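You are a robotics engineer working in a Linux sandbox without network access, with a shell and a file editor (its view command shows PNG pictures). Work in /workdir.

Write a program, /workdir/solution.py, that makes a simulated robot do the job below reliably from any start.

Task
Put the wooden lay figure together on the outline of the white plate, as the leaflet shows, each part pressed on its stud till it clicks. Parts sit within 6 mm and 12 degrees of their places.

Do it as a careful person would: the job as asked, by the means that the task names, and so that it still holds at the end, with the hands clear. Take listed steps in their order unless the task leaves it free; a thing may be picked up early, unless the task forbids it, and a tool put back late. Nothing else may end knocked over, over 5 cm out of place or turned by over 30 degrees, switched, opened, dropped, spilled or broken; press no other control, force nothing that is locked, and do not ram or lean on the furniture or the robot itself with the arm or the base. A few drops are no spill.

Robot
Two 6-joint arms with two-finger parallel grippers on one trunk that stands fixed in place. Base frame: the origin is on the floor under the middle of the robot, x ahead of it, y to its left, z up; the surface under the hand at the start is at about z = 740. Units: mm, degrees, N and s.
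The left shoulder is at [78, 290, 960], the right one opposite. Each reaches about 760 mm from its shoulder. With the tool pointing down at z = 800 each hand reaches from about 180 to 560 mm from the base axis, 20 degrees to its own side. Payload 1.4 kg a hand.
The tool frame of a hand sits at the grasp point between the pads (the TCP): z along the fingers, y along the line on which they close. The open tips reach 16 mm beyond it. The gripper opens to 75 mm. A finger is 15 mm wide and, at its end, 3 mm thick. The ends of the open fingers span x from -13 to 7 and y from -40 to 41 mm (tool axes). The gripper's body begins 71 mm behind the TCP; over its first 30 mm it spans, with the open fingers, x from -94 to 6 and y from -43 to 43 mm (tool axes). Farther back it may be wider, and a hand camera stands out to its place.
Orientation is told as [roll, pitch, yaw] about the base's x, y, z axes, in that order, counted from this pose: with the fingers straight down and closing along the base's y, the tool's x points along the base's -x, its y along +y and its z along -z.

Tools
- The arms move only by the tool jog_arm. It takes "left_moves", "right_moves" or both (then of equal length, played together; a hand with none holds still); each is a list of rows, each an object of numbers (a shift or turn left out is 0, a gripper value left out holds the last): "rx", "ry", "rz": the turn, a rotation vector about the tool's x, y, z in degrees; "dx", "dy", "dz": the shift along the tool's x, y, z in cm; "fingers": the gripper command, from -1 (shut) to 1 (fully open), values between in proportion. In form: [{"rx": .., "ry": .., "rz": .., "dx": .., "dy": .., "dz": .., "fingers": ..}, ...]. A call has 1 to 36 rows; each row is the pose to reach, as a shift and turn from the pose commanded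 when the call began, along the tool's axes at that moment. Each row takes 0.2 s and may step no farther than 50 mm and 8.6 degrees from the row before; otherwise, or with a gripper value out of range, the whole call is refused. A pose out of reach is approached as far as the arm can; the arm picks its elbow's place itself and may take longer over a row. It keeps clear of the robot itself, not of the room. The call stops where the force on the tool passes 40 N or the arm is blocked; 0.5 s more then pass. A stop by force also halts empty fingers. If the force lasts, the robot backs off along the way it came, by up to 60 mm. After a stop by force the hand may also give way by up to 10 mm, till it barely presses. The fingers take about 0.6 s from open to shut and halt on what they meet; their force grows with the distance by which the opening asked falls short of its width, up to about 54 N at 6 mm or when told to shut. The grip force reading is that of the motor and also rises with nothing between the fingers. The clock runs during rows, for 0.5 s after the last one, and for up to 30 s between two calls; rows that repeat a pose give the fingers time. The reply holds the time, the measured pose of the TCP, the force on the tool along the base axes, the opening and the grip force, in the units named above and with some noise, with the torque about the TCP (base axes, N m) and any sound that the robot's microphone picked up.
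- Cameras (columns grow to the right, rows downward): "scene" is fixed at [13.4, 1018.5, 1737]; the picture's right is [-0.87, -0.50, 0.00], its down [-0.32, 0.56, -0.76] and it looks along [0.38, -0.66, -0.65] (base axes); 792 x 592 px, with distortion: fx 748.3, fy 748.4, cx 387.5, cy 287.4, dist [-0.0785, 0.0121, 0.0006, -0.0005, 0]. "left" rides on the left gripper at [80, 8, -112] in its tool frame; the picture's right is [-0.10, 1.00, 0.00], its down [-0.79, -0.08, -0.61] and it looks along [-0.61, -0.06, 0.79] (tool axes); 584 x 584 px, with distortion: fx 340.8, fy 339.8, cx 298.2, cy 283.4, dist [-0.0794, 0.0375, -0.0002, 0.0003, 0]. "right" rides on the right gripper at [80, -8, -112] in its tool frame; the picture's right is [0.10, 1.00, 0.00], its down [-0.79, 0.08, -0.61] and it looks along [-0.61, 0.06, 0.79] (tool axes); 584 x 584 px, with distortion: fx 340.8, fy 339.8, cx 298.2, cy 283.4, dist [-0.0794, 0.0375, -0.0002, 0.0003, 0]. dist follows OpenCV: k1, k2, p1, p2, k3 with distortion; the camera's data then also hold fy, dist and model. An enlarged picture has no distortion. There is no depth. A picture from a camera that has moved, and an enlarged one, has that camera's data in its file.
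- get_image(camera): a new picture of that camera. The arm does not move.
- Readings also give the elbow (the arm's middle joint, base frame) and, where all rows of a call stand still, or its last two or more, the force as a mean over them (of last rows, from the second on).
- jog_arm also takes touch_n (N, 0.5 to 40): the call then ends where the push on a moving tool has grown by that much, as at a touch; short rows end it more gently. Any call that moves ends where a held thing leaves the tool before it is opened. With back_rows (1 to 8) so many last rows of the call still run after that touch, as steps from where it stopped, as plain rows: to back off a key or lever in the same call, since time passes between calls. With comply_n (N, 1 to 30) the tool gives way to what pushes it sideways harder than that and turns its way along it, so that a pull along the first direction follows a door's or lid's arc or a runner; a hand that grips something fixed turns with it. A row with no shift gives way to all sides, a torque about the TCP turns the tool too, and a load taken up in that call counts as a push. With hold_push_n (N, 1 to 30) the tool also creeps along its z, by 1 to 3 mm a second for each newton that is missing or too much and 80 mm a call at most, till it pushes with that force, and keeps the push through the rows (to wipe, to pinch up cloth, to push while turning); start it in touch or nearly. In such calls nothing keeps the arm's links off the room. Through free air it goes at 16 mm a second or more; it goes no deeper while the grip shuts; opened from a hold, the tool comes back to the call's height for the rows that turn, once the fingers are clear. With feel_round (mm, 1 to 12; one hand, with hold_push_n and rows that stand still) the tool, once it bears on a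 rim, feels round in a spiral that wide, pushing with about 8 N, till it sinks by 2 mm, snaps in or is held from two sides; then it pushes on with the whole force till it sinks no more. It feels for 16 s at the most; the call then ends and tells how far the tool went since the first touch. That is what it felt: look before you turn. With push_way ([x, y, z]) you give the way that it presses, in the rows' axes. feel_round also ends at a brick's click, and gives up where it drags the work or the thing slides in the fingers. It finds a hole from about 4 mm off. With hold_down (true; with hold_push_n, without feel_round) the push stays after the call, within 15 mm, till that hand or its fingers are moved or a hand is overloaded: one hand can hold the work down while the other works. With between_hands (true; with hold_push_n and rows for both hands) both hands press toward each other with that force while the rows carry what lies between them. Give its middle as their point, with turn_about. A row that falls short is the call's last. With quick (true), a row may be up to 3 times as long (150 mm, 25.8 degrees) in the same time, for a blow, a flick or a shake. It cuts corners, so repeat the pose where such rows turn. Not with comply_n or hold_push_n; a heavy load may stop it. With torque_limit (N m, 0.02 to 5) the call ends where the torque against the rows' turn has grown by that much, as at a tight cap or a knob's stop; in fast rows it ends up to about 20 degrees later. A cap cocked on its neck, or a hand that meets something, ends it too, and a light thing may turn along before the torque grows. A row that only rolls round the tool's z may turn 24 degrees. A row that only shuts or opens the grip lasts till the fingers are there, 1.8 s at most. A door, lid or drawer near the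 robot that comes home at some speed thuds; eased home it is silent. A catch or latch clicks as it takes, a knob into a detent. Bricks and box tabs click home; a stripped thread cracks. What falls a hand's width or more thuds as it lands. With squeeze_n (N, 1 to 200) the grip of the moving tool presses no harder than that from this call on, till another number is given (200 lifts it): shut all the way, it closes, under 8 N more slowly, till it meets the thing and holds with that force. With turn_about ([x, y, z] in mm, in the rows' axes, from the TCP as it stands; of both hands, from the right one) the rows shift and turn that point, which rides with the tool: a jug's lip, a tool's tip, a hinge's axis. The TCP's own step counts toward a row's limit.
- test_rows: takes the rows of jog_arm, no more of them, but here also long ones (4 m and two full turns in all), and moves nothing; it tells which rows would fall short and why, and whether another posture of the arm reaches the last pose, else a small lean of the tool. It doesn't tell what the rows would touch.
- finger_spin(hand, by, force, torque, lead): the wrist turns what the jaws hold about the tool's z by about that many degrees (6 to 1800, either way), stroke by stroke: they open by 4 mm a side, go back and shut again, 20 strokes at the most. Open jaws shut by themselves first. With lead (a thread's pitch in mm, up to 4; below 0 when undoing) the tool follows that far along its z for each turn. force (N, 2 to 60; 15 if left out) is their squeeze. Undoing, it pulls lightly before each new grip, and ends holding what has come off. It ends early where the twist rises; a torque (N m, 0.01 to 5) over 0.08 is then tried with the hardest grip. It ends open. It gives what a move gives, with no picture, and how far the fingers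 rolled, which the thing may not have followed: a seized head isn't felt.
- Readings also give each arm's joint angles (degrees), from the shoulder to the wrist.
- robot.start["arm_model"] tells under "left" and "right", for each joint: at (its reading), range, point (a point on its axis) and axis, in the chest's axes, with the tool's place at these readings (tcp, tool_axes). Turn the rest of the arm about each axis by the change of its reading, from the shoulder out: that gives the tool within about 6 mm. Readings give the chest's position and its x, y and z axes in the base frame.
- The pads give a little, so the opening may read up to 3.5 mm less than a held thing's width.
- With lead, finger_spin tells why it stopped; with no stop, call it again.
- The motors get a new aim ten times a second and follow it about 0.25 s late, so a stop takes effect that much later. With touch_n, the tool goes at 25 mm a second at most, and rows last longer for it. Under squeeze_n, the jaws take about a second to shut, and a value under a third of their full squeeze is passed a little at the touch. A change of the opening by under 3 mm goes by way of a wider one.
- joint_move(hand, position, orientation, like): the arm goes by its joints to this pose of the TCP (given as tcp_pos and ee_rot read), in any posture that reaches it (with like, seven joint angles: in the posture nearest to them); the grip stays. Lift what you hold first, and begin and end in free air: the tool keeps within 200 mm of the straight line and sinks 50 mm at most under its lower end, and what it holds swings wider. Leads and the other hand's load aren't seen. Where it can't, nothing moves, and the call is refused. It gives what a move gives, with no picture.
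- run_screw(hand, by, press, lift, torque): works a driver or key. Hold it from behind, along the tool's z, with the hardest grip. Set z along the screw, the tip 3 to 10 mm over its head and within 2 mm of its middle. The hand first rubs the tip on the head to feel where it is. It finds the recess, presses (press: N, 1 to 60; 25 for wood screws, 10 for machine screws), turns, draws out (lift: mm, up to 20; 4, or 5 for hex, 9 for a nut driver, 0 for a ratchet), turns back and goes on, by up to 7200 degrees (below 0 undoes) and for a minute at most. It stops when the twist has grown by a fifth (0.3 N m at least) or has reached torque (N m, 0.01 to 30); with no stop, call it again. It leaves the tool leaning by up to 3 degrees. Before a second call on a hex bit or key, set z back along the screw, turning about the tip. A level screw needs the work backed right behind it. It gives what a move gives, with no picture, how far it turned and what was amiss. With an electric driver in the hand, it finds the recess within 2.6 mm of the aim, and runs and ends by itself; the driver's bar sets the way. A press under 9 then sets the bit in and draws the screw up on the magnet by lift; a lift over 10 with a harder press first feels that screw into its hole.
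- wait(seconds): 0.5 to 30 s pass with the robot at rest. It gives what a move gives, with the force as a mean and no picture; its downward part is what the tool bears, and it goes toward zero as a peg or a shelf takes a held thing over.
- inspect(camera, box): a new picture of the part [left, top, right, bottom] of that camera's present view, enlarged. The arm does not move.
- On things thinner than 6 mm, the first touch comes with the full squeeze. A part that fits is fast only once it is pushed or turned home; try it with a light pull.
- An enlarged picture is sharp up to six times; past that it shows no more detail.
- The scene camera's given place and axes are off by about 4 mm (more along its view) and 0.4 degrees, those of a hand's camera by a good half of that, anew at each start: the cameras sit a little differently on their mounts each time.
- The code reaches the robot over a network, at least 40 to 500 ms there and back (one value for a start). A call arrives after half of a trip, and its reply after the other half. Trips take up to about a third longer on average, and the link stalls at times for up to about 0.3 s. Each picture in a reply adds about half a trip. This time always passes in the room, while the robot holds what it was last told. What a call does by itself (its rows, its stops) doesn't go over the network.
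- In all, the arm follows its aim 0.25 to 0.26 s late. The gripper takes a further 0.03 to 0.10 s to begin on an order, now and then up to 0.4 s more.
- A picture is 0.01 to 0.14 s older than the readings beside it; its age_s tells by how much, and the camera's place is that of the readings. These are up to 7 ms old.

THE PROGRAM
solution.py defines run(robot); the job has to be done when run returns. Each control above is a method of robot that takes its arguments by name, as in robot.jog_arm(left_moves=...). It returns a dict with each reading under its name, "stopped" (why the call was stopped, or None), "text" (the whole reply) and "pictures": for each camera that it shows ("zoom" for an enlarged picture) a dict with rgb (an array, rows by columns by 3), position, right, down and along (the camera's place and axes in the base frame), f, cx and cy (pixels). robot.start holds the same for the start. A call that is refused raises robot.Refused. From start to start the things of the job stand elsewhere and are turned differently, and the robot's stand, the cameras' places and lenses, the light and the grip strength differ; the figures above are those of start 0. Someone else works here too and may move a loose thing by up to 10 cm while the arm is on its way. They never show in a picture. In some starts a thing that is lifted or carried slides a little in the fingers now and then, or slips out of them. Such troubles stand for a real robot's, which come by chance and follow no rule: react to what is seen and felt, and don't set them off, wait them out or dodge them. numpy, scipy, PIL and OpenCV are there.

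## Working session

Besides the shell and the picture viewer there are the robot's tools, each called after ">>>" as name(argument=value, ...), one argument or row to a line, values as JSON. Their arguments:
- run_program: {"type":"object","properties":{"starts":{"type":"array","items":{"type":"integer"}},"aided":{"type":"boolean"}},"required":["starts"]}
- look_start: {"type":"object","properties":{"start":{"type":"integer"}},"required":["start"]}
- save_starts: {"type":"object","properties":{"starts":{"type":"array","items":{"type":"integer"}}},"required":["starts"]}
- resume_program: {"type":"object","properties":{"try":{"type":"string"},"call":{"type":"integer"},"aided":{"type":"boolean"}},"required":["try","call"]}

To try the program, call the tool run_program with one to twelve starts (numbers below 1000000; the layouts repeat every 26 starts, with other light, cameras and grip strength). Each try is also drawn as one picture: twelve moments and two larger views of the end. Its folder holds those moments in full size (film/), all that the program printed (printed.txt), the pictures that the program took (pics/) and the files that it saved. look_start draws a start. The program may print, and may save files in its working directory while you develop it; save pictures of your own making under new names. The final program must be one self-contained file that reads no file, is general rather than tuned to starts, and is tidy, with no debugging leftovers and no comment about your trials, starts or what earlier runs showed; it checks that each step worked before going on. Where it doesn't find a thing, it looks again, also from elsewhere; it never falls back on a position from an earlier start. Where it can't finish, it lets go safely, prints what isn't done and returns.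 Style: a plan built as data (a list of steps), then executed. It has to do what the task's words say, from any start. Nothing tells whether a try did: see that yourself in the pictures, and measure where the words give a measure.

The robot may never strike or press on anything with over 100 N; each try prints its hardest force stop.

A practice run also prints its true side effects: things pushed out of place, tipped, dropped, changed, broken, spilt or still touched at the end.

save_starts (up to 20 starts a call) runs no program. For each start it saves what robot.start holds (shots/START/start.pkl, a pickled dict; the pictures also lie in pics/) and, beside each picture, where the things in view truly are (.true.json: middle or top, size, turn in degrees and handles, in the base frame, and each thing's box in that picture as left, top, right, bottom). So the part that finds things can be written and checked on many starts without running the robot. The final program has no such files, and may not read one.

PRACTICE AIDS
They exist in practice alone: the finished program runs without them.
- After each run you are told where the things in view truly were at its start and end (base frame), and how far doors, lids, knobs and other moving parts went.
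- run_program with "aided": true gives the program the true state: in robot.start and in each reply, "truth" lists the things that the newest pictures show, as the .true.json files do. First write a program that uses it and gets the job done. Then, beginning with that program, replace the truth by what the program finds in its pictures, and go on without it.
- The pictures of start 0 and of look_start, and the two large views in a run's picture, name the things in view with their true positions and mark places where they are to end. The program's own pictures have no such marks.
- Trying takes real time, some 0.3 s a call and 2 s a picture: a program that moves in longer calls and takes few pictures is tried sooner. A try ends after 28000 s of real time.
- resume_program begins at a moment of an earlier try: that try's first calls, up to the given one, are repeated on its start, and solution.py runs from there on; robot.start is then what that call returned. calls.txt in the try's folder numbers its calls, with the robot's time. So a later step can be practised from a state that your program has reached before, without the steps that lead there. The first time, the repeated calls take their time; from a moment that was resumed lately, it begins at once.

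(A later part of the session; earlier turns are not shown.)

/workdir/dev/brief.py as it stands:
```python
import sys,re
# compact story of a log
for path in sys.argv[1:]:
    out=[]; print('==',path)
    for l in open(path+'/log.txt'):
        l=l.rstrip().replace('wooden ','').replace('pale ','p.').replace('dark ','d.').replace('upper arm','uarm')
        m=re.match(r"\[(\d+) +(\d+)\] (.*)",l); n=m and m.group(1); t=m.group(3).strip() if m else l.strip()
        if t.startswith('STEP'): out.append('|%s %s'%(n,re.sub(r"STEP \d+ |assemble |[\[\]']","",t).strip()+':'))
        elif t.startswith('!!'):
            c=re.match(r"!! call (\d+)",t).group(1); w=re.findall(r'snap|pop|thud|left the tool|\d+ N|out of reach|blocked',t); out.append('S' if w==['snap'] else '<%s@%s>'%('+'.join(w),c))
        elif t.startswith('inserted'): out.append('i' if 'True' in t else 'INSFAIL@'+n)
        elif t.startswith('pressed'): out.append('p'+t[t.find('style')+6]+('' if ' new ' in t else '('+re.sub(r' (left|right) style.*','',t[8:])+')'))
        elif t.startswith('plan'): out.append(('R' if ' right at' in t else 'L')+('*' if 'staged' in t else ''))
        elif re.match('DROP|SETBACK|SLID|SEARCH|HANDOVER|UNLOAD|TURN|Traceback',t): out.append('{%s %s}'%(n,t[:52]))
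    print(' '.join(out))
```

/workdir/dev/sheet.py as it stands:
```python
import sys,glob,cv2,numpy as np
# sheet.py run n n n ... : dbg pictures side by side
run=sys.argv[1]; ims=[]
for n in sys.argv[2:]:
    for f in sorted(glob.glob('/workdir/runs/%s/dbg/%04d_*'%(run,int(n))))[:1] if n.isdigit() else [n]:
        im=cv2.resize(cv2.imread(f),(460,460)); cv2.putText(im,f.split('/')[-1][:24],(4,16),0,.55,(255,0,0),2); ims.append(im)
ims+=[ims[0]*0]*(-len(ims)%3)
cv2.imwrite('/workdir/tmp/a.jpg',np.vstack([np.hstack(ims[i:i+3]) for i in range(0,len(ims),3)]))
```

>>> run_program(
  starts=[115,116,120,126,127,129,109,128,153,133],
)

```text
start 115: the program ran to its end; ended at 1679 s after 1055 calls; force stops 0; side effects: none; picture: runs/044_start115/film.png
truly, at the start (base frame, mm): wooden pelvis middle [532.0, -395.0, 759.0], turned -107.0 degrees; wooden waist middle [525.0, -292.0, 758.0], turned -25.0 degrees; wooden chest middle [657.0, 375.0, 760.0], turned 85.0 degrees; wooden neck middle [494.0, 262.0, 757.0], turned -79.0 degrees; wooden head middle [406.0, 426.0, 760.0], turned -83.0 degrees; pale thigh middle [366.0, 298.0, 759.0], turned -35.0 degrees; pale shin middle [406.0, 201.0, 758.0], turned 28.0 degrees; pale foot middle [540.0, 285.0, 757.0], turned -98.0 degrees; pale upper arm middle [568.0, 526.0, 749.0], turned -12.0 degrees; pale forearm middle [362.0, 24.0, 757.0], turned 140.0 degrees; pale hand middle [402.0, 145.0, 757.0], turned -180.0 degrees; dark thigh middle [402.0, -166.0, 759.0], turned 162.0 degrees; dark shin middle [441.0, -450.0, 758.0], turned 79.0 degrees; dark foot middle [410.0, -45.0, 757.0], turned 164.0 degrees; dark upper arm middle [402.0, -105.0, 758.0], turned 141.0 degrees; dark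 forearm middle [358.0, -309.0, 757.0], turned -175.0 degrees
truly, at the end (base frame, mm): wooden pelvis middle [579.0, 8.0, 768.0], turned -90.0 degrees; wooden waist middle [580.0, 53.0, 768.0], turned -90.0 degrees; wooden chest middle [581.0, 103.0, 769.0], turned -89.0 degrees; wooden neck middle [580.0, 150.0, 766.0], turned -90.0 degrees; wooden head middle [577.0, 185.0, 769.0], turned -89.0 degrees; pale thigh middle [556.0, -60.0, 768.0], turned -89.0 degrees; pale shin middle [549.0, -142.0, 767.0], turned -87.0 degrees; pale foot middle [543.0, -198.0, 766.0], turned -91.0 degrees; pale upper arm middle [525.0, 92.0, 767.0], turned -90.0 degrees; pale forearm middle [509.0, 40.0, 766.0], turned -89.0 degrees; pale hand middle [512.0, -8.0, 766.0], turned -90.0 degrees; dark thigh middle [611.0, -59.0, 768.0], turned -90.0 degrees; dark shin middle [619.0, -138.0, 767.0], turned -90.0 degrees; dark foot middle [620.0, -194.0, 766.0], turned -87.0 degrees; dark upper arm middle [640.0, 94.0, 767.0], turned -89.0 degrees; dark forearm middle [651.0, 45.0, 766.0], turned -90.0 degrees
step 25 placed 18 open 0 snaps 21 pops 3 off 2.1 mm 2.3 deg calls 1055 real 1687 cpu 174 mem 269 | 266 the left arm was stopped on its way | 270 the wooden chest slipped out of the fingers | 279 the left arm was stopped on its way | 284 the wooden chest slipped out of the fingers

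start 116: the program ran to its end; ended at 1208 s after 831 calls; force stops 0; side effects: none; picture: runs/044_start116/film.png
truly, at the start (base frame, mm): wooden pelvis middle [634.0, -350.0, 759.0], turned -146.0 degrees; wooden waist middle [292.0, -418.0, 758.0], turned -103.0 degrees; wooden chest middle [615.0, 307.0, 760.0], turned 98.0 degrees; wooden neck middle [371.0, 17.0, 757.0], turned 30.0 degrees; wooden head middle [406.0, 311.0, 760.0], turned 178.0 degrees; pale thigh middle [499.0, 274.0, 759.0], turned -28.0 degrees; pale shin middle [276.0, 72.0, 749.0], turned 100.0 degrees; pale foot middle [526.0, 484.0, 748.0], turned 48.0 degrees; pale upper arm middle [409.0, 486.0, 749.0], turned 10.0 degrees; pale forearm middle [268.0, -264.0, 748.0], turned 79.0 degrees; pale hand middle [352.0, 145.0, 757.0], turned -180.0 degrees; dark thigh middle [352.0, -166.0, 759.0], turned 162.0 degrees; dark shin middle [352.0, -284.0, 758.0], turned -173.0 degrees; dark foot middle [360.0, -45.0, 757.0], turned 164.0 degrees; dark upper arm middle [352.0, -105.0, 758.0], turned 141.0 degrees; dark forearm middle [443.0, -380.0, 757.0], turned 176.0 degrees
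truly, at the end (base frame, mm): wooden pelvis middle [528.0, 7.0, 768.0], turned -89.0 degrees; wooden waist middle [529.0, 53.0, 768.0], turned -91.0 degrees; wooden chest middle [530.0, 103.0, 769.0], turned -89.0 degrees; wooden neck middle [528.0, 150.0, 766.0], turned -88.0 degrees; wooden head middle [525.0, 184.0, 769.0], turned -89.0 degrees; pale thigh middle [504.0, -61.0, 768.0], turned -90.0 degrees; pale shin middle [497.0, -143.0, 767.0], turned -88.0 degrees; pale foot middle [490.0, -199.0, 766.0], turned -90.0 degrees; pale upper arm middle [473.0, 91.0, 767.0], turned -91.0 degrees; pale forearm middle [457.0, 40.0, 766.0], turned -89.0 degrees; pale hand middle [460.0, -8.0, 766.0], turned -89.0 degrees; dark thigh middle [560.0, -59.0, 768.0], turned -89.0 degrees; dark shin middle [569.0, -138.0, 767.0], turned -89.0 degrees; dark foot middle [570.0, -194.0, 766.0], turned -89.0 degrees; dark upper arm middle [588.0, 94.0, 767.0], turned -90.0 degrees; dark forearm middle [599.0, 44.0, 766.0], turned -88.0 degrees
step 25 placed 18 open 0 snaps 19 pops 1 off 1.5 mm 3.3 deg calls 831 real 1348 cpu 115 mem 270

start 120: the program ran to its end; ended at 1232 s after 825 calls; force stops 0; side effects: none; picture: runs/044_start120/film.png
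truly, at the start (base frame, mm): wooden pelvis middle [643.0, -381.0, 757.0], turned 80.0 degrees; wooden waist middle [371.0, -451.0, 758.0], turned 169.0 degrees; wooden chest middle [662.0, 288.0, 755.0], turned 93.0 degrees; wooden neck middle [429.0, 383.0, 757.0], turned -75.0 degrees; wooden head middle [514.0, 420.0, 760.0], turned 120.0 degrees; pale thigh middle [478.0, 495.0, 750.0], turned -179.0 degrees; pale shin middle [352.0, 86.0, 758.0], turned -176.0 degrees; pale foot middle [469.0, 320.0, 757.0], turned 128.0 degrees; pale upper arm middle [364.0, 242.0, 758.0], turned 94.0 degrees; pale forearm middle [267.0, 62.0, 748.0], turned 76.0 degrees; pale hand middle [352.0, 145.0, 757.0], turned -180.0 degrees; dark thigh middle [352.0, -165.0, 759.0], turned 162.0 degrees; dark shin middle [352.0, -284.0, 758.0], turned -173.0 degrees; dark foot middle [394.0, 7.0, 757.0], turned -65.0 degrees; dark upper arm middle [352.0, -105.0, 758.0], turned 141.0 degrees; dark forearm middle [437.0, -378.0, 757.0], turned 68.0 degrees
truly, at the end (base frame, mm): wooden pelvis middle [528.0, -7.0, 768.0], turned -92.0 degrees; wooden waist middle [530.0, 38.0, 768.0], turned -92.0 degrees; wooden chest middle [534.0, 88.0, 769.0], turned -92.0 degrees; wooden neck middle [535.0, 135.0, 766.0], turned -91.0 degrees; wooden head middle [533.0, 170.0, 769.0], turned -92.0 degrees; pale thigh middle [501.0, -74.0, 768.0], turned -92.0 degrees; pale shin middle [490.0, -155.0, 767.0], turned -91.0 degrees; pale foot middle [480.0, -211.0, 766.0], turned -93.0 degrees; pale upper arm middle [477.0, 80.0, 767.0], turned -92.0 degrees; pale forearm middle [459.0, 28.0, 766.0], turned -92.0 degrees; pale hand middle [460.0, -20.0, 766.0], turned -92.0 degrees; dark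 thigh middle [557.0, -74.0, 768.0], turned -92.0 degrees; dark shin middle [562.0, -154.0, 767.0], turned -92.0 degrees; dark foot middle [559.0, -210.0, 766.0], turned -93.0 degrees; dark upper arm middle [592.0, 76.0, 767.0], turned -92.0 degrees; dark forearm middle [601.0, 26.0, 766.0], turned -92.0 degrees
step 25 placed 18 open 0 snaps 19 pops 1 off 1.2 mm 2.1 deg calls 825 real 1360 cpu 126 mem 275

start 126: the program ran to its end; ended at 1361 s after 856 calls; force stops 0; side effects: none; picture: runs/044_start126/film.png
truly, at the start (base frame, mm): wooden pelvis middle [371.0, -496.0, 759.0], turned -18.0 degrees; wooden waist middle [484.0, -334.0, 758.0], turned 151.0 degrees; wooden chest middle [455.0, 317.0, 760.0], turned -11.0 degrees; wooden neck middle [684.0, 216.0, 748.0], turned 146.0 degrees; wooden head middle [564.0, 347.0, 760.0], turned -16.0 degrees; pale thigh middle [650.0, 274.0, 757.0], turned 7.0 degrees; pale shin middle [352.0, 36.0, 758.0], turned -177.0 degrees; pale foot middle [504.0, 408.0, 748.0], turned -162.0 degrees; pale upper arm middle [280.0, 316.0, 749.0], turned -60.0 degrees; pale forearm middle [352.0, -25.0, 757.0], turned 176.0 degrees; pale hand middle [352.0, 95.0, 757.0], turned -180.0 degrees; dark thigh middle [352.0, -216.0, 759.0], turned 162.0 degrees; dark shin middle [324.0, -366.0, 758.0], turned -30.0 degrees; dark foot middle [360.0, -95.0, 757.0], turned 164.0 degrees; dark upper arm middle [352.0, -155.0, 758.0], turned 141.0 degrees; dark forearm middle [641.0, -417.0, 755.0], turned -21.0 degrees
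truly, at the end (base frame, mm): wooden pelvis middle [528.0, -54.0, 768.0], turned -91.0 degrees; wooden waist middle [530.0, -9.0, 768.0], turned -91.0 degrees; wooden chest middle [533.0, 41.0, 769.0], turned -92.0 degrees; wooden neck middle [534.0, 88.0, 766.0], turned -91.0 degrees; wooden head middle [532.0, 123.0, 769.0], turned -91.0 degrees; pale thigh middle [502.0, -122.0, 768.0], turned -91.0 degrees; pale shin middle [491.0, -203.0, 767.0], turned -92.0 degrees; pale foot middle [481.0, -259.0, 766.0], turned -91.0 degrees; pale upper arm middle [476.0, 32.0, 767.0], turned -91.0 degrees; pale forearm middle [459.0, -20.0, 766.0], turned -92.0 degrees; pale hand middle [459.0, -68.0, 766.0], turned -92.0 degrees; dark thigh middle [557.0, -122.0, 768.0], turned -91.0 degrees; dark shin middle [563.0, -201.0, 767.0], turned -92.0 degrees; dark foot middle [560.0, -257.0, 766.0], turned -92.0 degrees; dark upper arm middle [591.0, 29.0, 767.0], turned -91.0 degrees; dark forearm middle [600.0, -20.0, 766.0], turned -92.0 degrees
step 25 placed 18 open 0 snaps 19 pops 1 off 0.8 mm 1.3 deg calls 856 real 1521 cpu 220 mem 262

start 127: the program ran to its end; ended at 1592 s after 1000 calls; force stops 0; side effects: none; picture: runs/044_start127/film.png
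truly, at the start (base frame, mm): wooden pelvis middle [770.0, -342.0, 750.0], turned 25.0 degrees; wooden waist middle [652.0, -311.0, 758.0], turned 92.0 degrees; wooden chest middle [708.0, 351.0, 760.0], turned 80.0 degrees; wooden neck middle [369.0, 383.0, 750.0], turned 170.0 degrees; wooden head middle [658.0, 492.0, 751.0], turned -123.0 degrees; pale thigh middle [369.0, 226.0, 750.0], turned -80.0 degrees; pale shin middle [524.0, 301.0, 758.0], turned -135.0 degrees; pale foot middle [405.0, 316.0, 757.0], turned 68.0 degrees; pale upper arm middle [479.0, 423.0, 758.0], turned 96.0 degrees; pale forearm middle [452.0, 25.0, 757.0], turned 176.0 degrees; pale hand middle [452.0, 145.0, 757.0], turned -180.0 degrees; dark thigh middle [452.0, -166.0, 759.0], turned 162.0 degrees; dark shin middle [494.0, -447.0, 758.0], turned -60.0 degrees; dark foot middle [373.0, -73.0, 748.0], turned -126.0 degrees; dark upper arm middle [452.0, -105.0, 758.0], turned 141.0 degrees; dark forearm middle [386.0, -355.0, 756.0], turned 33.0 degrees
truly, at the end (base frame, mm): wooden pelvis middle [628.0, 4.0, 768.0], turned -89.0 degrees; wooden waist middle [628.0, 49.0, 768.0], turned -90.0 degrees; wooden chest middle [630.0, 99.0, 769.0], turned -90.0 degrees; wooden neck middle [630.0, 146.0, 766.0], turned -92.0 degrees; wooden head middle [627.0, 181.0, 769.0], turned -87.0 degrees; pale thigh middle [604.0, -65.0, 768.0], turned -90.0 degrees; pale shin middle [596.0, -146.0, 767.0], turned -89.0 degrees; pale foot middle [588.0, -203.0, 766.0], turned -90.0 degrees; pale upper arm middle [574.0, 88.0, 767.0], turned -89.0 degrees; pale forearm middle [558.0, 36.0, 766.0], turned -90.0 degrees; pale hand middle [560.0, -12.0, 766.0], turned -89.0 degrees;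 dark thigh middle [659.0, -63.0, 768.0], turned -90.0 degrees; dark shin middle [668.0, -142.0, 767.0], turned -90.0 degrees; dark foot middle [668.0, -198.0, 766.0], turned -88.0 degrees; dark upper arm middle [688.0, 89.0, 767.0], turned -89.0 degrees; dark forearm middle [699.0, 40.0, 766.0], turned -89.0 degrees
step 25 placed 18 open 0 snaps 20 pops 2 off 2.7 mm 4.2 deg calls 1000 real 1690 cpu 150 mem 297 | 417 the dark thigh slipped out of the fingers | 461 the pale thigh slipped out of the fingers

start 129: the program ran to its end; ended at 1602 s after 913 calls; force stops 0; side effects: none; picture: runs/044_start129/film.png
truly, at the start (base frame, mm): wooden pelvis middle [422.0, -492.0, 759.0], turned 92.0 degrees; wooden waist middle [588.0, -558.0, 758.0], turned -135.0 degrees; wooden chest middle [632.0, 242.0, 760.0], turned -2.0 degrees; wooden neck middle [455.0, 355.0, 751.0], turned 52.0 degrees; wooden head middle [510.0, 285.0, 760.0], turned -104.0 degrees; pale thigh middle [402.0, 106.0, 759.0], turned -171.0 degrees; pale shin middle [402.0, -14.0, 758.0], turned -177.0 degrees; pale foot middle [368.0, 311.0, 757.0], turned 141.0 degrees; pale upper arm middle [381.0, 229.0, 758.0], turned 127.0 degrees; pale forearm middle [402.0, -75.0, 757.0], turned 176.0 degrees; pale hand middle [402.0, 45.0, 757.0], turned 180.0 degrees; dark thigh middle [402.0, -266.0, 759.0], turned 162.0 degrees; dark shin middle [564.0, -409.0, 758.0], turned 115.0 degrees; dark foot middle [327.0, -70.0, 748.0], turned 51.0 degrees; dark upper arm middle [402.0, -205.0, 758.0], turned 141.0 degrees; dark forearm middle [354.0, -508.0, 757.0], turned -97.0 degrees
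truly, at the end (base frame, mm): wooden pelvis middle [579.0, -92.0, 768.0], turned -88.0 degrees; wooden waist middle [578.0, -47.0, 768.0], turned -89.0 degrees; wooden chest middle [578.0, 3.0, 769.0], turned -88.0 degrees; wooden neck middle [577.0, 50.0, 766.0], turned -89.0 degrees; wooden head middle [573.0, 85.0, 769.0], turned -88.0 degrees; pale thigh middle [556.0, -161.0, 768.0], turned -88.0 degrees; pale shin middle [550.0, -243.0, 767.0], turned -88.0 degrees; pale foot middle [543.0, -299.0, 766.0], turned -90.0 degrees; pale upper arm middle [522.0, -9.0, 767.0], turned -88.0 degrees; pale forearm middle [508.0, -62.0, 766.0], turned -88.0 degrees; pale hand middle [511.0, -110.0, 766.0], turned -89.0 degrees; dark thigh middle [611.0, -158.0, 768.0], turned -89.0 degrees; dark shin middle [621.0, -237.0, 767.0], turned -88.0 degrees; dark foot middle [622.0, -293.0, 766.0], turned -88.0 degrees; dark upper arm middle [637.0, -5.0, 767.0], turned -88.0 degrees; dark forearm middle [649.0, -54.0, 766.0], turned -89.0 degrees
step 25 placed 18 open 0 snaps 19 pops 1 off 1.3 mm 1.7 deg calls 913 real 1574 cpu 140 mem 276

start 109: the program ran to its end; ended at 1432 s after 956 calls; force stops 0; side effects: none; picture: runs/044_start109/film.png
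truly, at the start (base frame, mm): wooden pelvis middle [652.0, -204.0, 759.0], turned -66.0 degrees; wooden waist middle [640.0, -300.0, 758.0], turned 158.0 degrees; wooden chest middle [706.0, 485.0, 760.0], turned -157.0 degrees; wooden neck middle [364.0, 330.0, 748.0], turned 86.0 degrees; wooden head middle [544.0, 503.0, 760.0], turned 149.0 degrees; pale thigh middle [564.0, 423.0, 759.0], turned -166.0 degrees; pale shin middle [430.0, 501.0, 758.0], turned 158.0 degrees; pale foot middle [518.0, 595.0, 748.0], turned -95.0 degrees; pale upper arm middle [381.0, 177.0, 755.0], turned -17.0 degrees; pale forearm middle [492.0, 148.0, 757.0], turned 109.0 degrees; pale hand middle [452.0, 245.0, 757.0], turned -180.0 degrees; dark thigh middle [452.0, -65.0, 759.0], turned 162.0 degrees; dark shin middle [544.0, -382.0, 755.0], turned -93.0 degrees; dark foot middle [405.0, -137.0, 757.0], turned -89.0 degrees; dark upper arm middle [476.0, 37.0, 758.0], turned -136.0 degrees; dark forearm middle [551.0, -241.0, 757.0], turned -22.0 degrees
truly, at the end (base frame, mm): wooden pelvis middle [628.0, 101.0, 768.0], turned -90.0 degrees; wooden waist middle [630.0, 146.0, 768.0], turned -90.0 degrees; wooden chest middle [631.0, 196.0, 769.0], turned -90.0 degrees; wooden neck middle [631.0, 243.0, 766.0], turned -91.0 degrees; wooden head middle [629.0, 278.0, 769.0], turned -89.0 degrees; pale thigh middle [604.0, 33.0, 768.0], turned -90.0 degrees; pale shin middle [595.0, -49.0, 767.0], turned -90.0 degrees; pale foot middle [586.0, -105.0, 766.0], turned -91.0 degrees; pale upper arm middle [575.0, 186.0, 767.0], turned -91.0 degrees; pale forearm middle [558.0, 134.0, 766.0], turned -90.0 degrees; pale hand middle [560.0, 86.0, 766.0], turned -90.0 degrees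; dark thigh middle [659.0, 34.0, 768.0], turned -90.0 degrees; dark shin middle [667.0, -45.0, 767.0], turned -91.0 degrees; dark foot middle [665.0, -101.0, 766.0], turned -90.0 degrees; dark upper arm middle [690.0, 186.0, 767.0], turned -90.0 degrees; dark forearm middle [700.0, 137.0, 766.0], turned -90.0 degrees
step 25 placed 18 open 0 snaps 21 pops 3 off 1.4 mm 2.3 deg calls 956 real 1475 cpu 120 mem 287

start 128: the program ran to its end; ended at 1601 s after 835 calls; force stops 0; side effects: none; picture: runs/044_start128/film.png
truly, at the start (base frame, mm): wooden pelvis middle [671.0, -347.0, 759.0], turned 63.0 degrees; wooden waist middle [443.0, -395.0, 758.0], turned 47.0 degrees; wooden chest middle [416.0, 496.0, 751.0], turned 47.0 degrees; wooden neck middle [513.0, 323.0, 757.0], turned -44.0 degrees; wooden head middle [428.0, 354.0, 760.0], turned 135.0 degrees; pale thigh middle [402.0, 206.0, 759.0], turned -171.0 degrees; pale shin middle [402.0, 86.0, 758.0], turned -177.0 degrees; pale foot middle [356.0, 318.0, 757.0], turned -66.0 degrees; pale upper arm middle [644.0, 298.0, 758.0], turned 144.0 degrees; pale forearm middle [402.0, 25.0, 757.0], turned 176.0 degrees; pale hand middle [402.0, 145.0, 757.0], turned -180.0 degrees; dark thigh middle [402.0, -166.0, 759.0], turned 162.0 degrees; dark shin middle [428.0, -267.0, 758.0], turned 90.0 degrees; dark foot middle [329.0, -103.0, 749.0], turned -174.0 degrees; dark upper arm middle [402.0, -105.0, 758.0], turned 141.0 degrees; dark forearm middle [484.0, -477.0, 749.0], turned -122.0 degrees
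truly, at the end (base frame, mm): wooden pelvis middle [578.0, 4.0, 768.0], turned -89.0 degrees; wooden waist middle [579.0, 49.0, 768.0], turned -91.0 degrees; wooden chest middle [581.0, 99.0, 769.0], turned -90.0 degrees; wooden neck middle [580.0, 146.0, 766.0], turned -89.0 degrees; wooden head middle [577.0, 181.0, 769.0], turned -89.0 degrees; pale thigh middle [555.0, -64.0, 768.0], turned -90.0 degrees; pale shin middle [546.0, -146.0, 767.0], turned -90.0 degrees; pale foot middle [538.0, -202.0, 766.0], turned -91.0 degrees; pale upper arm middle [524.0, 88.0, 767.0], turned -90.0 degrees; pale forearm middle [509.0, 37.0, 766.0], turned -89.0 degrees; pale hand middle [511.0, -11.0, 766.0], turned -90.0 degrees; dark thigh middle [610.0, -62.0, 768.0], turned -90.0 degrees; dark shin middle [618.0, -142.0, 767.0], turned -90.0 degrees; dark foot middle [617.0, -198.0, 766.0], turned -89.0 degrees; dark upper arm middle [639.0, 89.0, 767.0], turned -90.0 degrees; dark forearm middle [650.0, 40.0, 766.0], turned -89.0 degrees
step 25 placed 18 open 0 snaps 19 pops 1 off 1.2 mm 1.8 deg calls 835 real 1509 cpu 127 mem 278

start 153: the program ran to its end; ended at 657 s after 382 calls; force stops 0; side effects: none; picture: runs/044_start153/film.png
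truly, at the start (base frame, mm): wooden pelvis middle [770.0, -342.0, 750.0], turned 25.0 degrees; wooden waist middle [652.0, -311.0, 758.0], turned 92.0 degrees; wooden chest middle [708.0, 351.0, 760.0], turned 80.0 degrees; wooden neck middle [369.0, 383.0, 750.0], turned 170.0 degrees; wooden head middle [658.0, 492.0, 751.0], turned -123.0 degrees; pale thigh middle [369.0, 226.0, 750.0], turned -80.0 degrees; pale shin middle [524.0, 301.0, 758.0], turned -135.0 degrees; pale foot middle [405.0, 316.0, 757.0], turned 68.0 degrees; pale upper arm middle [479.0, 423.0, 758.0], turned 96.0 degrees; pale forearm middle [452.0, 25.0, 757.0], turned 176.0 degrees; pale hand middle [452.0, 145.0, 757.0], turned -180.0 degrees; dark thigh middle [452.0, -166.0, 759.0], turned 162.0 degrees; dark shin middle [494.0, -447.0, 758.0], turned -60.0 degrees; dark foot middle [373.0, -73.0, 748.0], turned -126.0 degrees; dark upper arm middle [452.0, -105.0, 758.0], turned 141.0 degrees; dark forearm middle [386.0, -355.0, 756.0], turned 33.0 degrees
truly, at the end (base frame, mm): wooden pelvis middle [766.0, -315.0, 750.0], turned 45.0 degrees; wooden waist middle [652.0, -311.0, 758.0], turned 92.0 degrees; wooden chest middle [708.0, 351.0, 760.0], turned 80.0 degrees; wooden neck middle [369.0, 383.0, 750.0], turned 170.0 degrees; wooden head middle [658.0, 492.0, 751.0], turned -123.0 degrees; pale thigh middle [559.0, 508.0, 750.0], turned 77.0 degrees; pale shin middle [524.0, 301.0, 758.0], turned -136.0 degrees; pale foot middle [405.0, 316.0, 757.0], turned 68.0 degrees; pale upper arm middle [479.0, 423.0, 758.0], turned 95.0 degrees; pale forearm middle [439.0, 509.0, 748.0], turned -72.0 degrees; pale hand middle [542.0, 404.0, 757.0], turned -90.0 degrees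; dark thigh middle [541.0, -349.0, 759.0], turned -108.0 degrees; dark shin middle [494.0, -447.0, 758.0], turned -60.0 degrees; dark foot middle [455.0, -515.0, 748.0], turned 74.0 degrees; dark upper arm middle [489.0, 527.0, 749.0], turned -107.0 degrees; dark forearm middle [386.0, -355.0, 755.0], turned 33.0 degrees
step 3 placed 0 open 0 snaps 0 pops 0 off 0.0 mm 0.0 deg calls 382 real 686 cpu 136 mem 280 | 192 the grasp on the wooden pelvis missed | 240 the grasp on the wooden pelvis missed | 245 there is no way to grasp the wooden pelvis | 256 the grasp on the wooden pelvis missed | 261 there is no way to grasp the wooden pelvis | 287 the grasp on the wooden pelvis missed | 292 there is no way to grasp the wooden pelvis | 303 the grasp on the wooden pelvis missed

start 133: the program ran to its end; ended at 1576 s after 1006 calls; force stops 0; side effects: none; picture: runs/044_start133/film.png
truly, at the start (base frame, mm): wooden pelvis middle [595.0, -421.0, 757.0], turned 93.0 degrees; wooden waist middle [712.0, -248.0, 758.0], turned 138.0 degrees; wooden chest middle [766.0, 380.0, 760.0], turned -159.0 degrees; wooden neck middle [684.0, 470.0, 757.0], turned -19.0 degrees; wooden head middle [459.0, 462.0, 760.0], turned 157.0 degrees; pale thigh middle [508.0, 245.0, 759.0], turned -19.0 degrees; pale shin middle [420.0, -67.0, 749.0], turned 104.0 degrees; pale foot middle [581.0, 512.0, 748.0], turned -8.0 degrees; pale upper arm middle [518.0, 362.0, 758.0], turned 26.0 degrees; pale forearm middle [524.0, 121.0, 757.0], turned -121.0 degrees; pale hand middle [502.0, 195.0, 757.0], turned -180.0 degrees; dark thigh middle [519.0, -165.0, 759.0], turned -8.0 degrees; dark shin middle [502.0, -234.0, 758.0], turned -173.0 degrees; dark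 foot middle [510.0, 5.0, 757.0], turned 164.0 degrees; dark upper arm middle [502.0, -55.0, 758.0], turned 141.0 degrees; dark forearm middle [554.0, -324.0, 757.0], turned 168.0 degrees
truly, at the end (base frame, mm): wooden pelvis middle [681.0, 49.0, 768.0], turned -91.0 degrees; wooden waist middle [683.0, 94.0, 768.0], turned -91.0 degrees; wooden chest middle [686.0, 144.0, 769.0], turned -91.0 degrees; wooden neck middle [686.0, 191.0, 766.0], turned -88.0 degrees; wooden head middle [683.0, 226.0, 769.0], turned -92.0 degrees; pale thigh middle [656.0, -19.0, 768.0], turned -91.0 degrees; pale shin middle [646.0, -100.0, 767.0], turned -91.0 degrees; pale foot middle [637.0, -156.0, 766.0], turned -90.0 degrees; pale upper arm middle [629.0, 134.0, 767.0], turned -92.0 degrees; pale forearm middle [612.0, 83.0, 766.0], turned -90.0 degrees; pale hand middle [614.0, 35.0, 766.0], turned -91.0 degrees; dark thigh middle [712.0, -18.0, 768.0], turned -91.0 degrees; dark shin middle [719.0, -98.0, 767.0], turned -90.0 degrees; dark foot middle [717.0, -154.0, 766.0], turned -92.0 degrees; dark upper arm middle [744.0, 133.0, 767.0], turned -91.0 degrees; dark forearm middle [754.0, 83.0, 766.0], turned -91.0 degrees
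step 25 placed 18 open 0 snaps 18 pops 0 off 1.0 mm 3.0 deg calls 1006 real 1572 cpu 141 mem 298 | 282 the grasp on the wooden chest missed
```

```bash
cd /workdir; python dev/brief.py runs/044_start153 runs/044_start127 | cut -c1-2600; awk '/STEP 3/{p=1} p' runs/044_start153/log.txt | cut -c1-260 | head -150
```

```text
== runs/044_start153
|0 look_round: |67 clear_the_way: R* R* L* R* L* L* L* |166 pull_plate: |180 pelvis: R* {192 SETBACK the grasp on the pelvis missed} {202 SEARCH pelvis [ 764. -398.  751.]} {207 SLID pelvis [ 778. -340.  751.] to [ 783. -349.  752} {217 SEARCH pelvis [ 771. -332.  752.]} {222 SLID pelvis [ 783. -349.  752.] to [ 766. -322.  752} R* {224 SEARCH pelvis [ 766. -322.  752.]} R* {240 SETBACK the grasp on the pelvis missed} {240 SEARCH pelvis [ 769. -322.  751.]} {245 SETBACK there is no way to grasp the pelvis} R* {256 SETBACK the grasp on the pelvis missed} {256 SEARCH pelvis [ 769. -321.  751.]} {261 SETBACK there is no way to grasp the pelvis} {271 SEARCH pelvis [ 773. -333.  752.]} {276 SLID pelvis [ 766. -323.  752.] to [ 771. -331.  752} R* {287 SETBACK the grasp on the pelvis missed} {287 SEARCH pelvis [ 773. -329.  751.]} {292 SETBACK there is no way to grasp the pelvis} R* {303 SETBACK the grasp on the pelvis missed} {313 SEARCH pelvis [ 763. -386.  751.]} {318 SLID pelvis [ 776. -326.  751.] to [ 795. -330.  752} {328 SEARCH pelvis [ 784. -312.  752.]} {333 SLID pelvis [ 795. -330.  752.] to [ 777. -304.  752} {343 SEARCH pelvis [ 767. -321.  752.]} {348 SLID pelvis [ 777. -304.  752.] to [ 771. -313.  752} {348 SEARCH pelvis [ 771. -313.  752.]} {353 SETBACK there is no way to grasp the pelvis} {353 SEARCH pelvis [ 771. -313.  752.]} {358 SETBACK there is no way to grasp the pelvis} {358 SEARCH pelvis [ 771. -314.  751.]} {363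 SETBACK there is no way to grasp the pelvis}
== runs/044_start127
|0 look_round: |69 clear_the_way: R* R* L* R* L* L* L* |166 pull_plate: |180 pelvis: R* R i S p1 |228 waist: R* L i S p1 |271 chest: L* L i <snap+pop@314> p1 S p1(waist) |329 neck: L i S p1 |357 head: L* {359 SEARCH head [660. 495. 751.]} L* L i S p1 |405 d.thigh: R {412 SEARCH d.thigh [ 462. -343.  749.]} <left the tool@413> {417 SETBACK the d.thigh slipped out of the fingers} R i S p1 |449 p.thigh: L {456 SEARCH p.thigh [589. 282. 749.]} <left the tool@457> {461 SETBACK the p.thigh slipped out of the fingers} L i S p1 |491 d.shin: R i S p1 |522 p.shin: L* R S i |561 d.foot: R i S p1 |589 p.foot: L* R i S p1 |631 d.uarm: L i S p1 |666 p.uarm: L i S p1 |695 d.forearm: R* R {736 SEARCH d.forearm [532.  45. 766.]} INSFAIL@741 L i S p1 |780 p.forearm: L i S p1 |812 d.hand: R i S <pop@879> p1 p1(d.forearm) S p1(waist) |908 p.hand: L i S p1 |939 red bag: R i S p1 |972 check_figure: |980 push_plate_back: |999 secure_figure: |999 push_plate_back: |999 withdraw:
[180  301] STEP 3 assemble ['wooden pelvis']
[180  304]    spot cost 39.8 [478.  93. 758.]
[180  304]  plan wooden pelvis right at [ 778. -338.  741.] tilt 1 tip [-25.9  -1.5  14.7] lean 53 w 5.9 open 10.9 cost 12.1 slack 3 staged
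[183  310]    refit wooden pelvis 0.59/343 [ 0.   1.4 -0.1  2.1 -0.8  0.5]
[190  318]    grip 0.0 -> 0.0 [-1.5  0.6  0.4] aim [ 0.2 -0.1  0.2  1.2  0.2 -1.7]
[191  319]    grip 10.9 -> 11.0 [-1.4  0.5  0.5] aim [ 0.2 -0.1  0.2  1.2  0.2 -1.7]
[192  319] SETBACK the grasp on the wooden pelvis missed
Setback: the grasp on the wooden pelvis missed.
[194  323]    refit wooden pelvis 0.63/455 [ 0.8 -1.5 -0.4 -0.5  2.1 -1.5]
[202  331]  SEARCH wooden pelvis [ 764. -398.  751.]
[204  334]    sight r False 0.00/0 [0. 0. 0. 0. 0. 0.]
[207  340]    study [ 779. -348.  755.] [('wooden pelvis', 0.65, 0.8, 0)]
[207  340]  SLID wooden pelvis [ 778. -340.  751.] to [ 783. -349.  752.] tilt 1 hd 41 at [-23.5   0.   10. ] way [ -0. -70.   0.] tip [ 758.8 -309.7  750.8] z [ 69.  14. -71.]
[209  347]    refit wooden pelvis 0.59/214 [ 0.7  0.1  0.6  1.1 -2.3 -1. ]
[217  354]  SEARCH wooden pelvis [ 771. -332.  752.]
[219  356]    sight r False 0.00/0 [0. 0. 0. 0. 0. 0.]
[222  375]    study [ 763. -321.  755.] [('wooden pelvis', 0.6, 0.75, 0)]
[222  375]  SLID wooden pelvis [ 783. -349.  752.] to [ 766. -322.  752.] tilt 1 hd 39 at [-23.5   0.   10. ] way [-17.5  30.3   0. ] tip [ 779.6 -383.2  748.5] z [ 82.  -7. -57.]
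[222  377]    spot cost 42.5 [478.  93. 758.]
[222  377]  plan wooden pelvis right at [ 768. -320.  742.] tilt 1 tip [-25.9  -1.5  14.7] lean 53 w 5.9 open 10.9 cost 12.1 slack 0 staged
[224  386]    refit wooden pelvis 0.13/347 None
[224  386]  SEARCH wooden pelvis [ 766. -322.  752.]
[226  388]    sight r False 0.00/0 [0. 0. 0. 0. 0. 0.]
[229  396]    study [ 749. -297.  755.] [('wooden pelvis', 0.64, 0.77, 0)]
[229  398]    spot cost 54.1 [478.  93. 758.]
[229  398]  plan wooden pelvis right at [ 768. -322.  741.] tilt 1 tip [-25.9  -1.5  14.7] lean 53 w 5.9 open 10.9 cost 12.1 slack 1 staged
[231  403]    refit wooden pelvis 0.54/343 [-0.8  1.6  0.1  2.5  1.2 -0.4]
[238  411]    grip 0.0 -> 0.2 [-0.6  0.7  1.3] aim [-0.2 -0.3  0.2  1.1  0.3  0.5]
[239  412]    grip 10.9 -> 11.1 [ 0.1 -0.8 -0.6] aim [ 0.  -0.3  0.3  0.4 -0.4  0.3]
[240  413] SETBACK the grasp on the wooden pelvis missed
Setback: the grasp on the wooden pelvis missed.
[240  413]  SEARCH wooden pelvis [ 769. -322.  751.]
[242  416]    sight r False 0.00/0 [0. 0. 0. 0. 0. 0.]
[245  425]    study [ 713. -300.  755.] [('wooden pelvis', 0.62, 0.76, 0)]
[245  425] SETBACK there is no way to grasp the wooden pelvis
Setback: there is no way to grasp the wooden pelvis.
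[245  427]    spot cost 66.5 [478.  93. 758.]
[245  427]  plan wooden pelvis right at [ 768. -322.  742.] tilt 1 tip [-25.9  -1.5  14.7] lean 53 w 5.9 open 10.9 cost 12.1 slack 0 staged
[247  432]    refit wooden pelvis 0.54/343 [-0.3  1.4  0.3  2.   2.1 -1.1]
[254  441]    grip 0.0 -> 0.3 [0.7 0.8 0.6] aim [-0.1 -0.1  0.3 -0.4  0.3 -0.6]
[255  442]    grip 10.9 -> 10.7 [-2.6  1.   0.1] aim [ 0.3  0.4  0.3 -1.3  2.2 -0.7]
[256  443] SETBACK the grasp on the wooden pelvis missed
Setback: the grasp on the wooden pelvis missed.
[256  444]  SEARCH wooden pelvis [ 769. -321.  751.]
[258  449]    sight r False 0.00/0 [0. 0. 0. 0. 0. 0.]
[261  477]    study [ 811. -315.  755.] [('wooden pelvis', 0.55, 0.71, 0)]
[261  477] SETBACK there is no way to grasp the wooden pelvis
Setback: there is no way to grasp the wooden pelvis.
[263  488]    refit wooden pelvis 0.66/452 [ 0.7  0.3  0.4  1.2 -1.4 -2.5]
[271  494]  SEARCH wooden pelvis [ 773. -333.  752.]
[273  497]    sight r False 0.00/0 [0. 0. 0. 0. 0. 0.]
[276  505]    study [ 767. -330.  755.] [('wooden pelvis', 0.63, 0.78, 0)]
[276  505]  SLID wooden pelvis [ 766. -323.  752.] to [ 771. -331.  752.] tilt 1 hd 32 at [18.5  0.  10. ] way [ 10.  -17.3   0. ] tip [ 763.3 -276.   747.3] z [ 79.  20. -57.]
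[276  507]    spot cost 32.5 [478.  93. 758.]
[276  507]  plan wooden pelvis right at [ 773. -330.  742.] tilt 1 tip [-25.9  -1.5  14.7] lean 53 w 5.9 open 10.9 cost 12.1 slack 3 staged
[278  512]    refit wooden pelvis 0.56/343 [-0.2  1.7  0.2  1.9  2.2 -1.3]
[285  521]    grip 0.0 -> 0.0 [-1.3 -0.8  0.9] aim [-0.1  0.   0.4  0.2  0.2 -2.2]
[286  522]    grip 10.9 -> 11.1 [-1.5 -0.5  0.4] aim [-0.1  0.   0.4  0.6  0.5 -1. ]
[287  522] SETBACK the grasp on the wooden pelvis missed
Setback: the grasp on the wooden pelvis missed.
[287  523]  SEARCH wooden pelvis [ 773. -329.  751.]
[289  525]    sight r False 0.00/0 [0. 0. 0. 0. 0. 0.]
[292  531]    study [ 728. -299.  755.] [('wooden pelvis', 0.67, 0.8, 0)]
[292  531] SETBACK there is no way to grasp the wooden pelvis
Setback: there is no way to grasp the wooden pelvis.
[292  533]    spot cost 43.7 [478.  93. 758.]
[292  533]  plan wooden pelvis right at [ 775. -327.  742.] tilt 1 tip [-25.9  -1.5  14.7] lean 53 w 5.9 open 10.9 cost 12.1 slack 4 staged
[294  537]    refit wooden pelvis 0.55/358 [-0.1  1.3  0.5  3.   2.3 -1.1]
[301  545]    grip 0.0 -> 0.0 [ 1.9  0.3 -0.8] aim [ 0.1 -0.2  0.3 -0.2  0.6 -0.6]
[302  546]    grip 10.9 -> 11.1 [-0.8  0.2 -0.5] aim [ 0.1 -0.4  0.2  0.7 -0.2  1. ]
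[303  547] SETBACK the grasp on the wooden pelvis missed
Setback: the grasp on the wooden pelvis missed.
[305  551]    refit wooden pelvis 0.61/459 [ 1.1 -1.2  1.9 11.4  7.4 -1.5]
[313  559]  SEARCH wooden pelvis [ 763. -386.  751.]
[315  562]    sight r False 0.00/0 [0. 0. 0. 0. 0. 0.]
[318  570]    study [ 788. -328.  755.] [('wooden pelvis', 0.67, 0.81, 0)]
[318  570]  SLID wooden pelvis [ 776. -326.  751.] to [ 795. -330.  752.] tilt 1 hd 48 at [-23.5   0.   10. ] way [ -0. -70.   0.] tip [ 757.9 -294.4  750.7] z [ 69.  15. -71.]
[320  575]    refit wooden pelvis 0.72/243 [ 0.7  0.7  0.6  0.4 -2.5 -0.6]
[328  583]  SEARCH wooden pelvis [ 784. -312.  752.]
[330  587]    sight r False 0.00/0 [0. 0. 0. 0. 0. 0.]
[333  594]    study [ 773. -301.  755.] [('wooden pelvis', 0.66, 0.81, 0)]
[333  594]  SLID wooden pelvis [ 795. -330.  752.] to [ 777. -304.  752.] tilt 1 hd 43 at [-23.5   0.   10. ] way [-17.5  30.3   0. ] tip [ 785.  -352.9  752.7] z [ 82.  -5. -57.]
[335  600]    refit wooden pelvis 0.63/463 [ 0.7  0.2  0.3  2.4 -1.2 -2.6]
[343  606]  SEARCH wooden pelvis [ 767. -321.  752.]
[345  610]    sight r False 0.00/0 [0. 0. 0. 0. 0. 0.]
[348  619]    study [ 766. -312.  755.] [('wooden pelvis', 0.65, 0.8, 0)]
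[348  619]  SLID wooden pelvis [ 777. -304.  752.] to [ 771. -313.  752.] tilt 1 hd 45 at [-2.5  0.  10. ] way [-10.  -17.3   0. ] tip [ 793.8 -275.4  758.5] z [ 79.  21. -57.]
[348  619]  SEARCH wooden pelvis [ 771. -313.  752.]
[350  622]    sight r False 0.00/0 [0. 0. 0. 0. 0. 0.]
[353  630]    study [ 764. -309.  755.] [('wooden pelvis', 0.65, 0.8, 0)]
[353  630] SETBACK there is no way to grasp the wooden pelvis
Setback: there is no way to grasp the wooden pelvis.
[353  631]  SEARCH wooden pelvis [ 771. -313.  752.]
[355  635]    sight r False 0.00/0 [0. 0. 0. 0. 0. 0.]
[358  643]    study [ 764. -309.  755.] [('wooden pelvis', 0.63, 0.79, 0)]
[358  643] SETBACK there is no way to grasp the wooden pelvis
Setback: there is no way to grasp the wooden pelvis.
[358  644]  SEARCH wooden pelvis [ 771. -314.  751.]
[360  647]    sight r False 0.00/0 [0. 0. 0. 0. 0. 0.]
[363  655]    study [ 764. -309.  755.] [('wooden pelvis', 0.64, 0.79, 0)]
[363  655] SETBACK there is no way to grasp the wooden pelvis
Setback: there is no way to grasp the wooden pelvis.
[365  661]    sight r True 0.70/3315 [ 0.2 -0.  -0.1  3.5 -0.8  1.2]
[381  684]    sight r True 0.93/2799 [ 0.  -0.  -0.5  4.7  0.5 -0.6]
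```

```bash
cd /workdir && awk '/STEP 3 /{p=1} /STEP 4 /{p=0} p' runs/044_start127/log.txt | cut -c1-260 | head -50; ls -d runs/*start23 runs/*start49 runs/*start75 runs/*start101 2>/dev/null
```

```text
[180  312] STEP 3 assemble ['wooden pelvis']
[180  317]    spot cost 33.0 [474. 178. 758.]
[180  317]  plan wooden pelvis right at [ 771. -337.  741.] tilt 1 tip [-25.9  -1.5  14.7] lean 53 w 5.9 open 10.9 cost 12.1 slack 3 staged
[183  323]    refit wooden pelvis 0.59/349 [ 0.3  1.2 -0.2  2.2 -2.  -0.6]
[190  330]    grip 0.0 -> 4.3 [-1.3  1.2  0.8] aim [ 0.2 -0.1  0.1  0.5  0.4 -0.4]
[192  333]    load True 0.67/261 [-0.3 -2.1 -1.6  2.9 -1.8  1.3]
[192  333]    seating [ inf  0.   2.  10.8]
[192  334]    spot cost 2.0 [492. 177. 758.]
[194  339]    load True 0.74/260 [ 0.3  1.4  0.2  0.7 -0.1 -0.5]
[194  340]    spot cost 2.0 [474.  94. 758.]
[196  344]    load True 0.72/259 [-0.2  0.1  0.2  0.2 -0.1 -0.1]
[196  344]    spot cost 2.1 [ 522. -137.  758.]
[198  350]    load True 0.68/261 [ 0.4  0.3 -0.5 -0.9  0.1 -0.1]
[200  352]    grip 14.8 -> 14.3 [-0.6 -0.2 -0.1] aim [ 0.7  0.1  0.1 -0.2  1.6 -0.3]
[202  354]    refit wooden pelvis 0.60/360 [-0.1 -0.2 -0.2  0.8 -1.7  0.6]
[202  354]  plan wooden pelvis right at [ 524. -137.  759.] tilt 0 tip [5.3 0.  5.2] lean 20 w 54.0 open 70.0 cost 0.4 slack 20 direct
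[204  359]    refit wooden pelvis 0.66/551 [ 0.1  0.1 -0.1  0.1  1.6  0. ]
[207  363]    grip 0.0 -> 52.7 [-0.7 -0.2  1.8] aim [-0.  -0.2 -0.1  0.   0.4 -0.2]
[209  365]    load True 0.64/465 [-0.3  0.  -0.4 -1.   0.1  0.1]
[209  365]  insert wooden pelvis right slack 33
[209  365]    seating [ 0.3  0.   2.  63.2]
[211  373]    load True 0.63/462 [ 0.1 -0.1  0.2 -0.1 -0.1  0.2]
[211  373]    sight r True 0.96/1443 [-0.2 -0.4 -0.3  3.  -0.7 -1.2]
[211  373]    seating [ 0.3  0.   2.  63.2]
[213  376]    load True 0.65/462 [-0.   0.  -0.   0.1  0.   0.1]
[213  376]    sight r True 0.95/1466 [ 0.  -0.   0.  -0.   0.   0.5]
[213  376]      EYE [ 0.1 -0.4 24.1] turn [ 0.2 -0.1  0.1] F [-0.2  0.   0.1] (np.True_, True)
[215  380]    load True 0.59/462 [-0.1  0.  -0.   0.  -0.   0. ]
[215  380]    sight r True 0.96/1356 [-0.1 -0.   0.3 -1.8 -1.5 -0.1]
[215  380]      EYE [-2.2  2.8 18.2] turn [ 0.  -0.1  0.5] F [-1.4 -0.8 -0.9] (np.True_, True)
[217  383]    load True 0.59/462 [-0.2  0.1 -0.   0.1 -0.   0. ]
[217  383]    sight r True 0.96/1377 [-0.  -0.   0.1 -0.4 -0.3 -0.1]
[217  383]      EYE [-0.1  0.  19.1] turn [-0.1 -0.   0.4] F [-0.4  0.1 -0.4] (np.True_, True)
[219  387]    load True 0.62/463 [-0.9 -0.6  0.9  0.1 -0.4 -0.5]
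[219  387]    sight r True 0.95/1180 [-0.  -0.  -0.   0.  -0.1 -0.2]
[219  387]      EYE [-0.5 -0.3  1.6] turn [-1.  -0.7  1.3] F [-0.7 -0.2 -0.7] (np.True_, True)
[220  388]    grip 63.2 -> 62.8 [0.5 0.7 0.2] aim [0.4 0.1 0.3 0.3 1.1 0.5]
[222  389]    sight r True 0.96/1167 [-0.1 -0.1  0.   0.1 -0.4 -1. ]
[222  390]    placed wooden pelvis True 0.68/547 [-0.8 -0.1 -0.2] off [0.3 0.6]
[222  390]  inserted wooden pelvis True open 1 of 1
[224  392]    sight r True 0.69/1298 [-0.1  0.  -0.1  0.1 -0.4 -0.2]
   !! call 226 t 355.8 ['heard: snap']
[228  397]    sight r True 0.84/1452 [-0.1 -0.1  0.   0.1 -0.2 -0.6]
[228  397]    placed wooden pelvis True 0.67/569 [-0.1  0.  -0.1] off [0.3 0.5]
[228  397]  pressed wooden pelvis right style 1 new limit 16 heard snap open 0 steps ['0.6 7.1/5.5/4.4'] down True
runs/030_start23
runs/032_start23
runs/033_start23
runs/036_start23
runs/040_start75
runs/041_start49
```

```bash
cd /workdir && ls runs/044_start153/dbg | sed -n 30,200p | tr '\n' ' '; ls runs/044_start153/pics | grep png | tr '\n' ' ' | cut -c1-3000; python dev/sheet.py 044_start153 183 194 209 224 231 247; python - <<'E'
import cv2
a=cv2.imread('/workdir/tmp/a.jpg'); cv2.imwrite('/workdir/tmp/a.jpg',cv2.resize(a,None,fx=1.2,fy=1.2))
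E
```

```text
0194_refit_wooden_pelvis.jpg 0204_sight.jpg 0209_refit_wooden_pelvis.jpg 0219_sight.jpg 0224_refit_wooden_pelvis.jpg 0226_sight.jpg 0231_refit_wooden_pelvis.jpg 0242_sight.jpg 0247_refit_wooden_pelvis.jpg 0258_sight.jpg 0263_refit_wooden_pelvis.jpg 0273_sight.jpg 0278_refit_wooden_pelvis.jpg 0289_sight.jpg 0294_refit_wooden_pelvis.jpg 0305_refit_wooden_pelvis.jpg 0315_sight.jpg 0320_refit_wooden_pelvis.jpg 0330_sight.jpg 0335_refit_wooden_pelvis.jpg 0345_sight.jpg 0350_sight.jpg 0355_sight.jpg 0360_sight.jpg 000_left.png 000_right.png 000_scene.png 001_zoom.png 005_zoom.png 008_zoom.png 009_zoom.png 011_zoom.png 015_zoom.png 016_zoom.png 019_zoom.png 023_zoom.png 024_zoom.png 026_zoom.png 027_zoom.png 029_zoom.png 030_zoom.png 035_zoom.png 036_zoom.png 038_zoom.png 039_zoom.png 041_zoom.png 042_zoom.png 045_zoom.png 047_zoom.png 050_zoom.png 053_zoom.png 055_zoom.png 058_zoom.png 059_zoom.png 060_zoom.png 061_zoom.png 065_zoom.png 066_zoom.png 068_zoom.png 070_zoom.png 073_zoom.png 075_zoom.png 078_zoom.png 079_zoom.png 081_zoom.png 085_zoom.png 091_zoom.png 094_zoom.png 098_zoom.png 101_zoom.png 109_zoom.png 112_zoom.png 116_zoom.png 120_zoom.png 126_zoom.png 129_zoom.png 133_zoom.png 137_zoom.png 145_zoom.png 148_zoom.png 152_zoom.png 156_zoom.png 161_zoom.png 164_zoom.png 168_zoom.png 170_zoom.png 176_zoom.png 178_zoom.png 183_zoom.png 185_zoom.png 191_zoom.png 193_zoom.png 197_zoom.png 200_zoom.png 213_zoom.png 216_zoom.png 228_zoom.png 239_zoom.png 240_zoom.png 242_zoom.png 245_zoom.png 255_zoom.png 256_zoom.png 258_zoom.png 261_zoom.png 263_zoom.png 264_zoom.png 266_zoom.png 268_zoom.png 280_zoom.png 281_zoom.png 283_zoom.png 285_zoom.png 297_zoom.png 298_zoom.png 300_zoom.png 303_zoom.png 313_zoom.png 314_zoom.png 316_zoom.png 318_zoom.png 330_zoom.png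 331_zoom.png 333_zoom.png 335_zoom.png 347_zoom.png 358_zoom.png 359_zoom.png 361_zoom.png 363_zoom.png 374_zoom.png 375_zoom.png 377_zoom.png 379_zoom.png 389_zoom.png 390_zoom.png 393_zoom.png 395_zoom.png 396_zoom.png 398_zoom.png 400_zoom.png 401_zoom.png 403_zoom.png 405_zoom.png 406_zoom.png 408_zoom.png 411_zoom.png 427_zoom.png 
```

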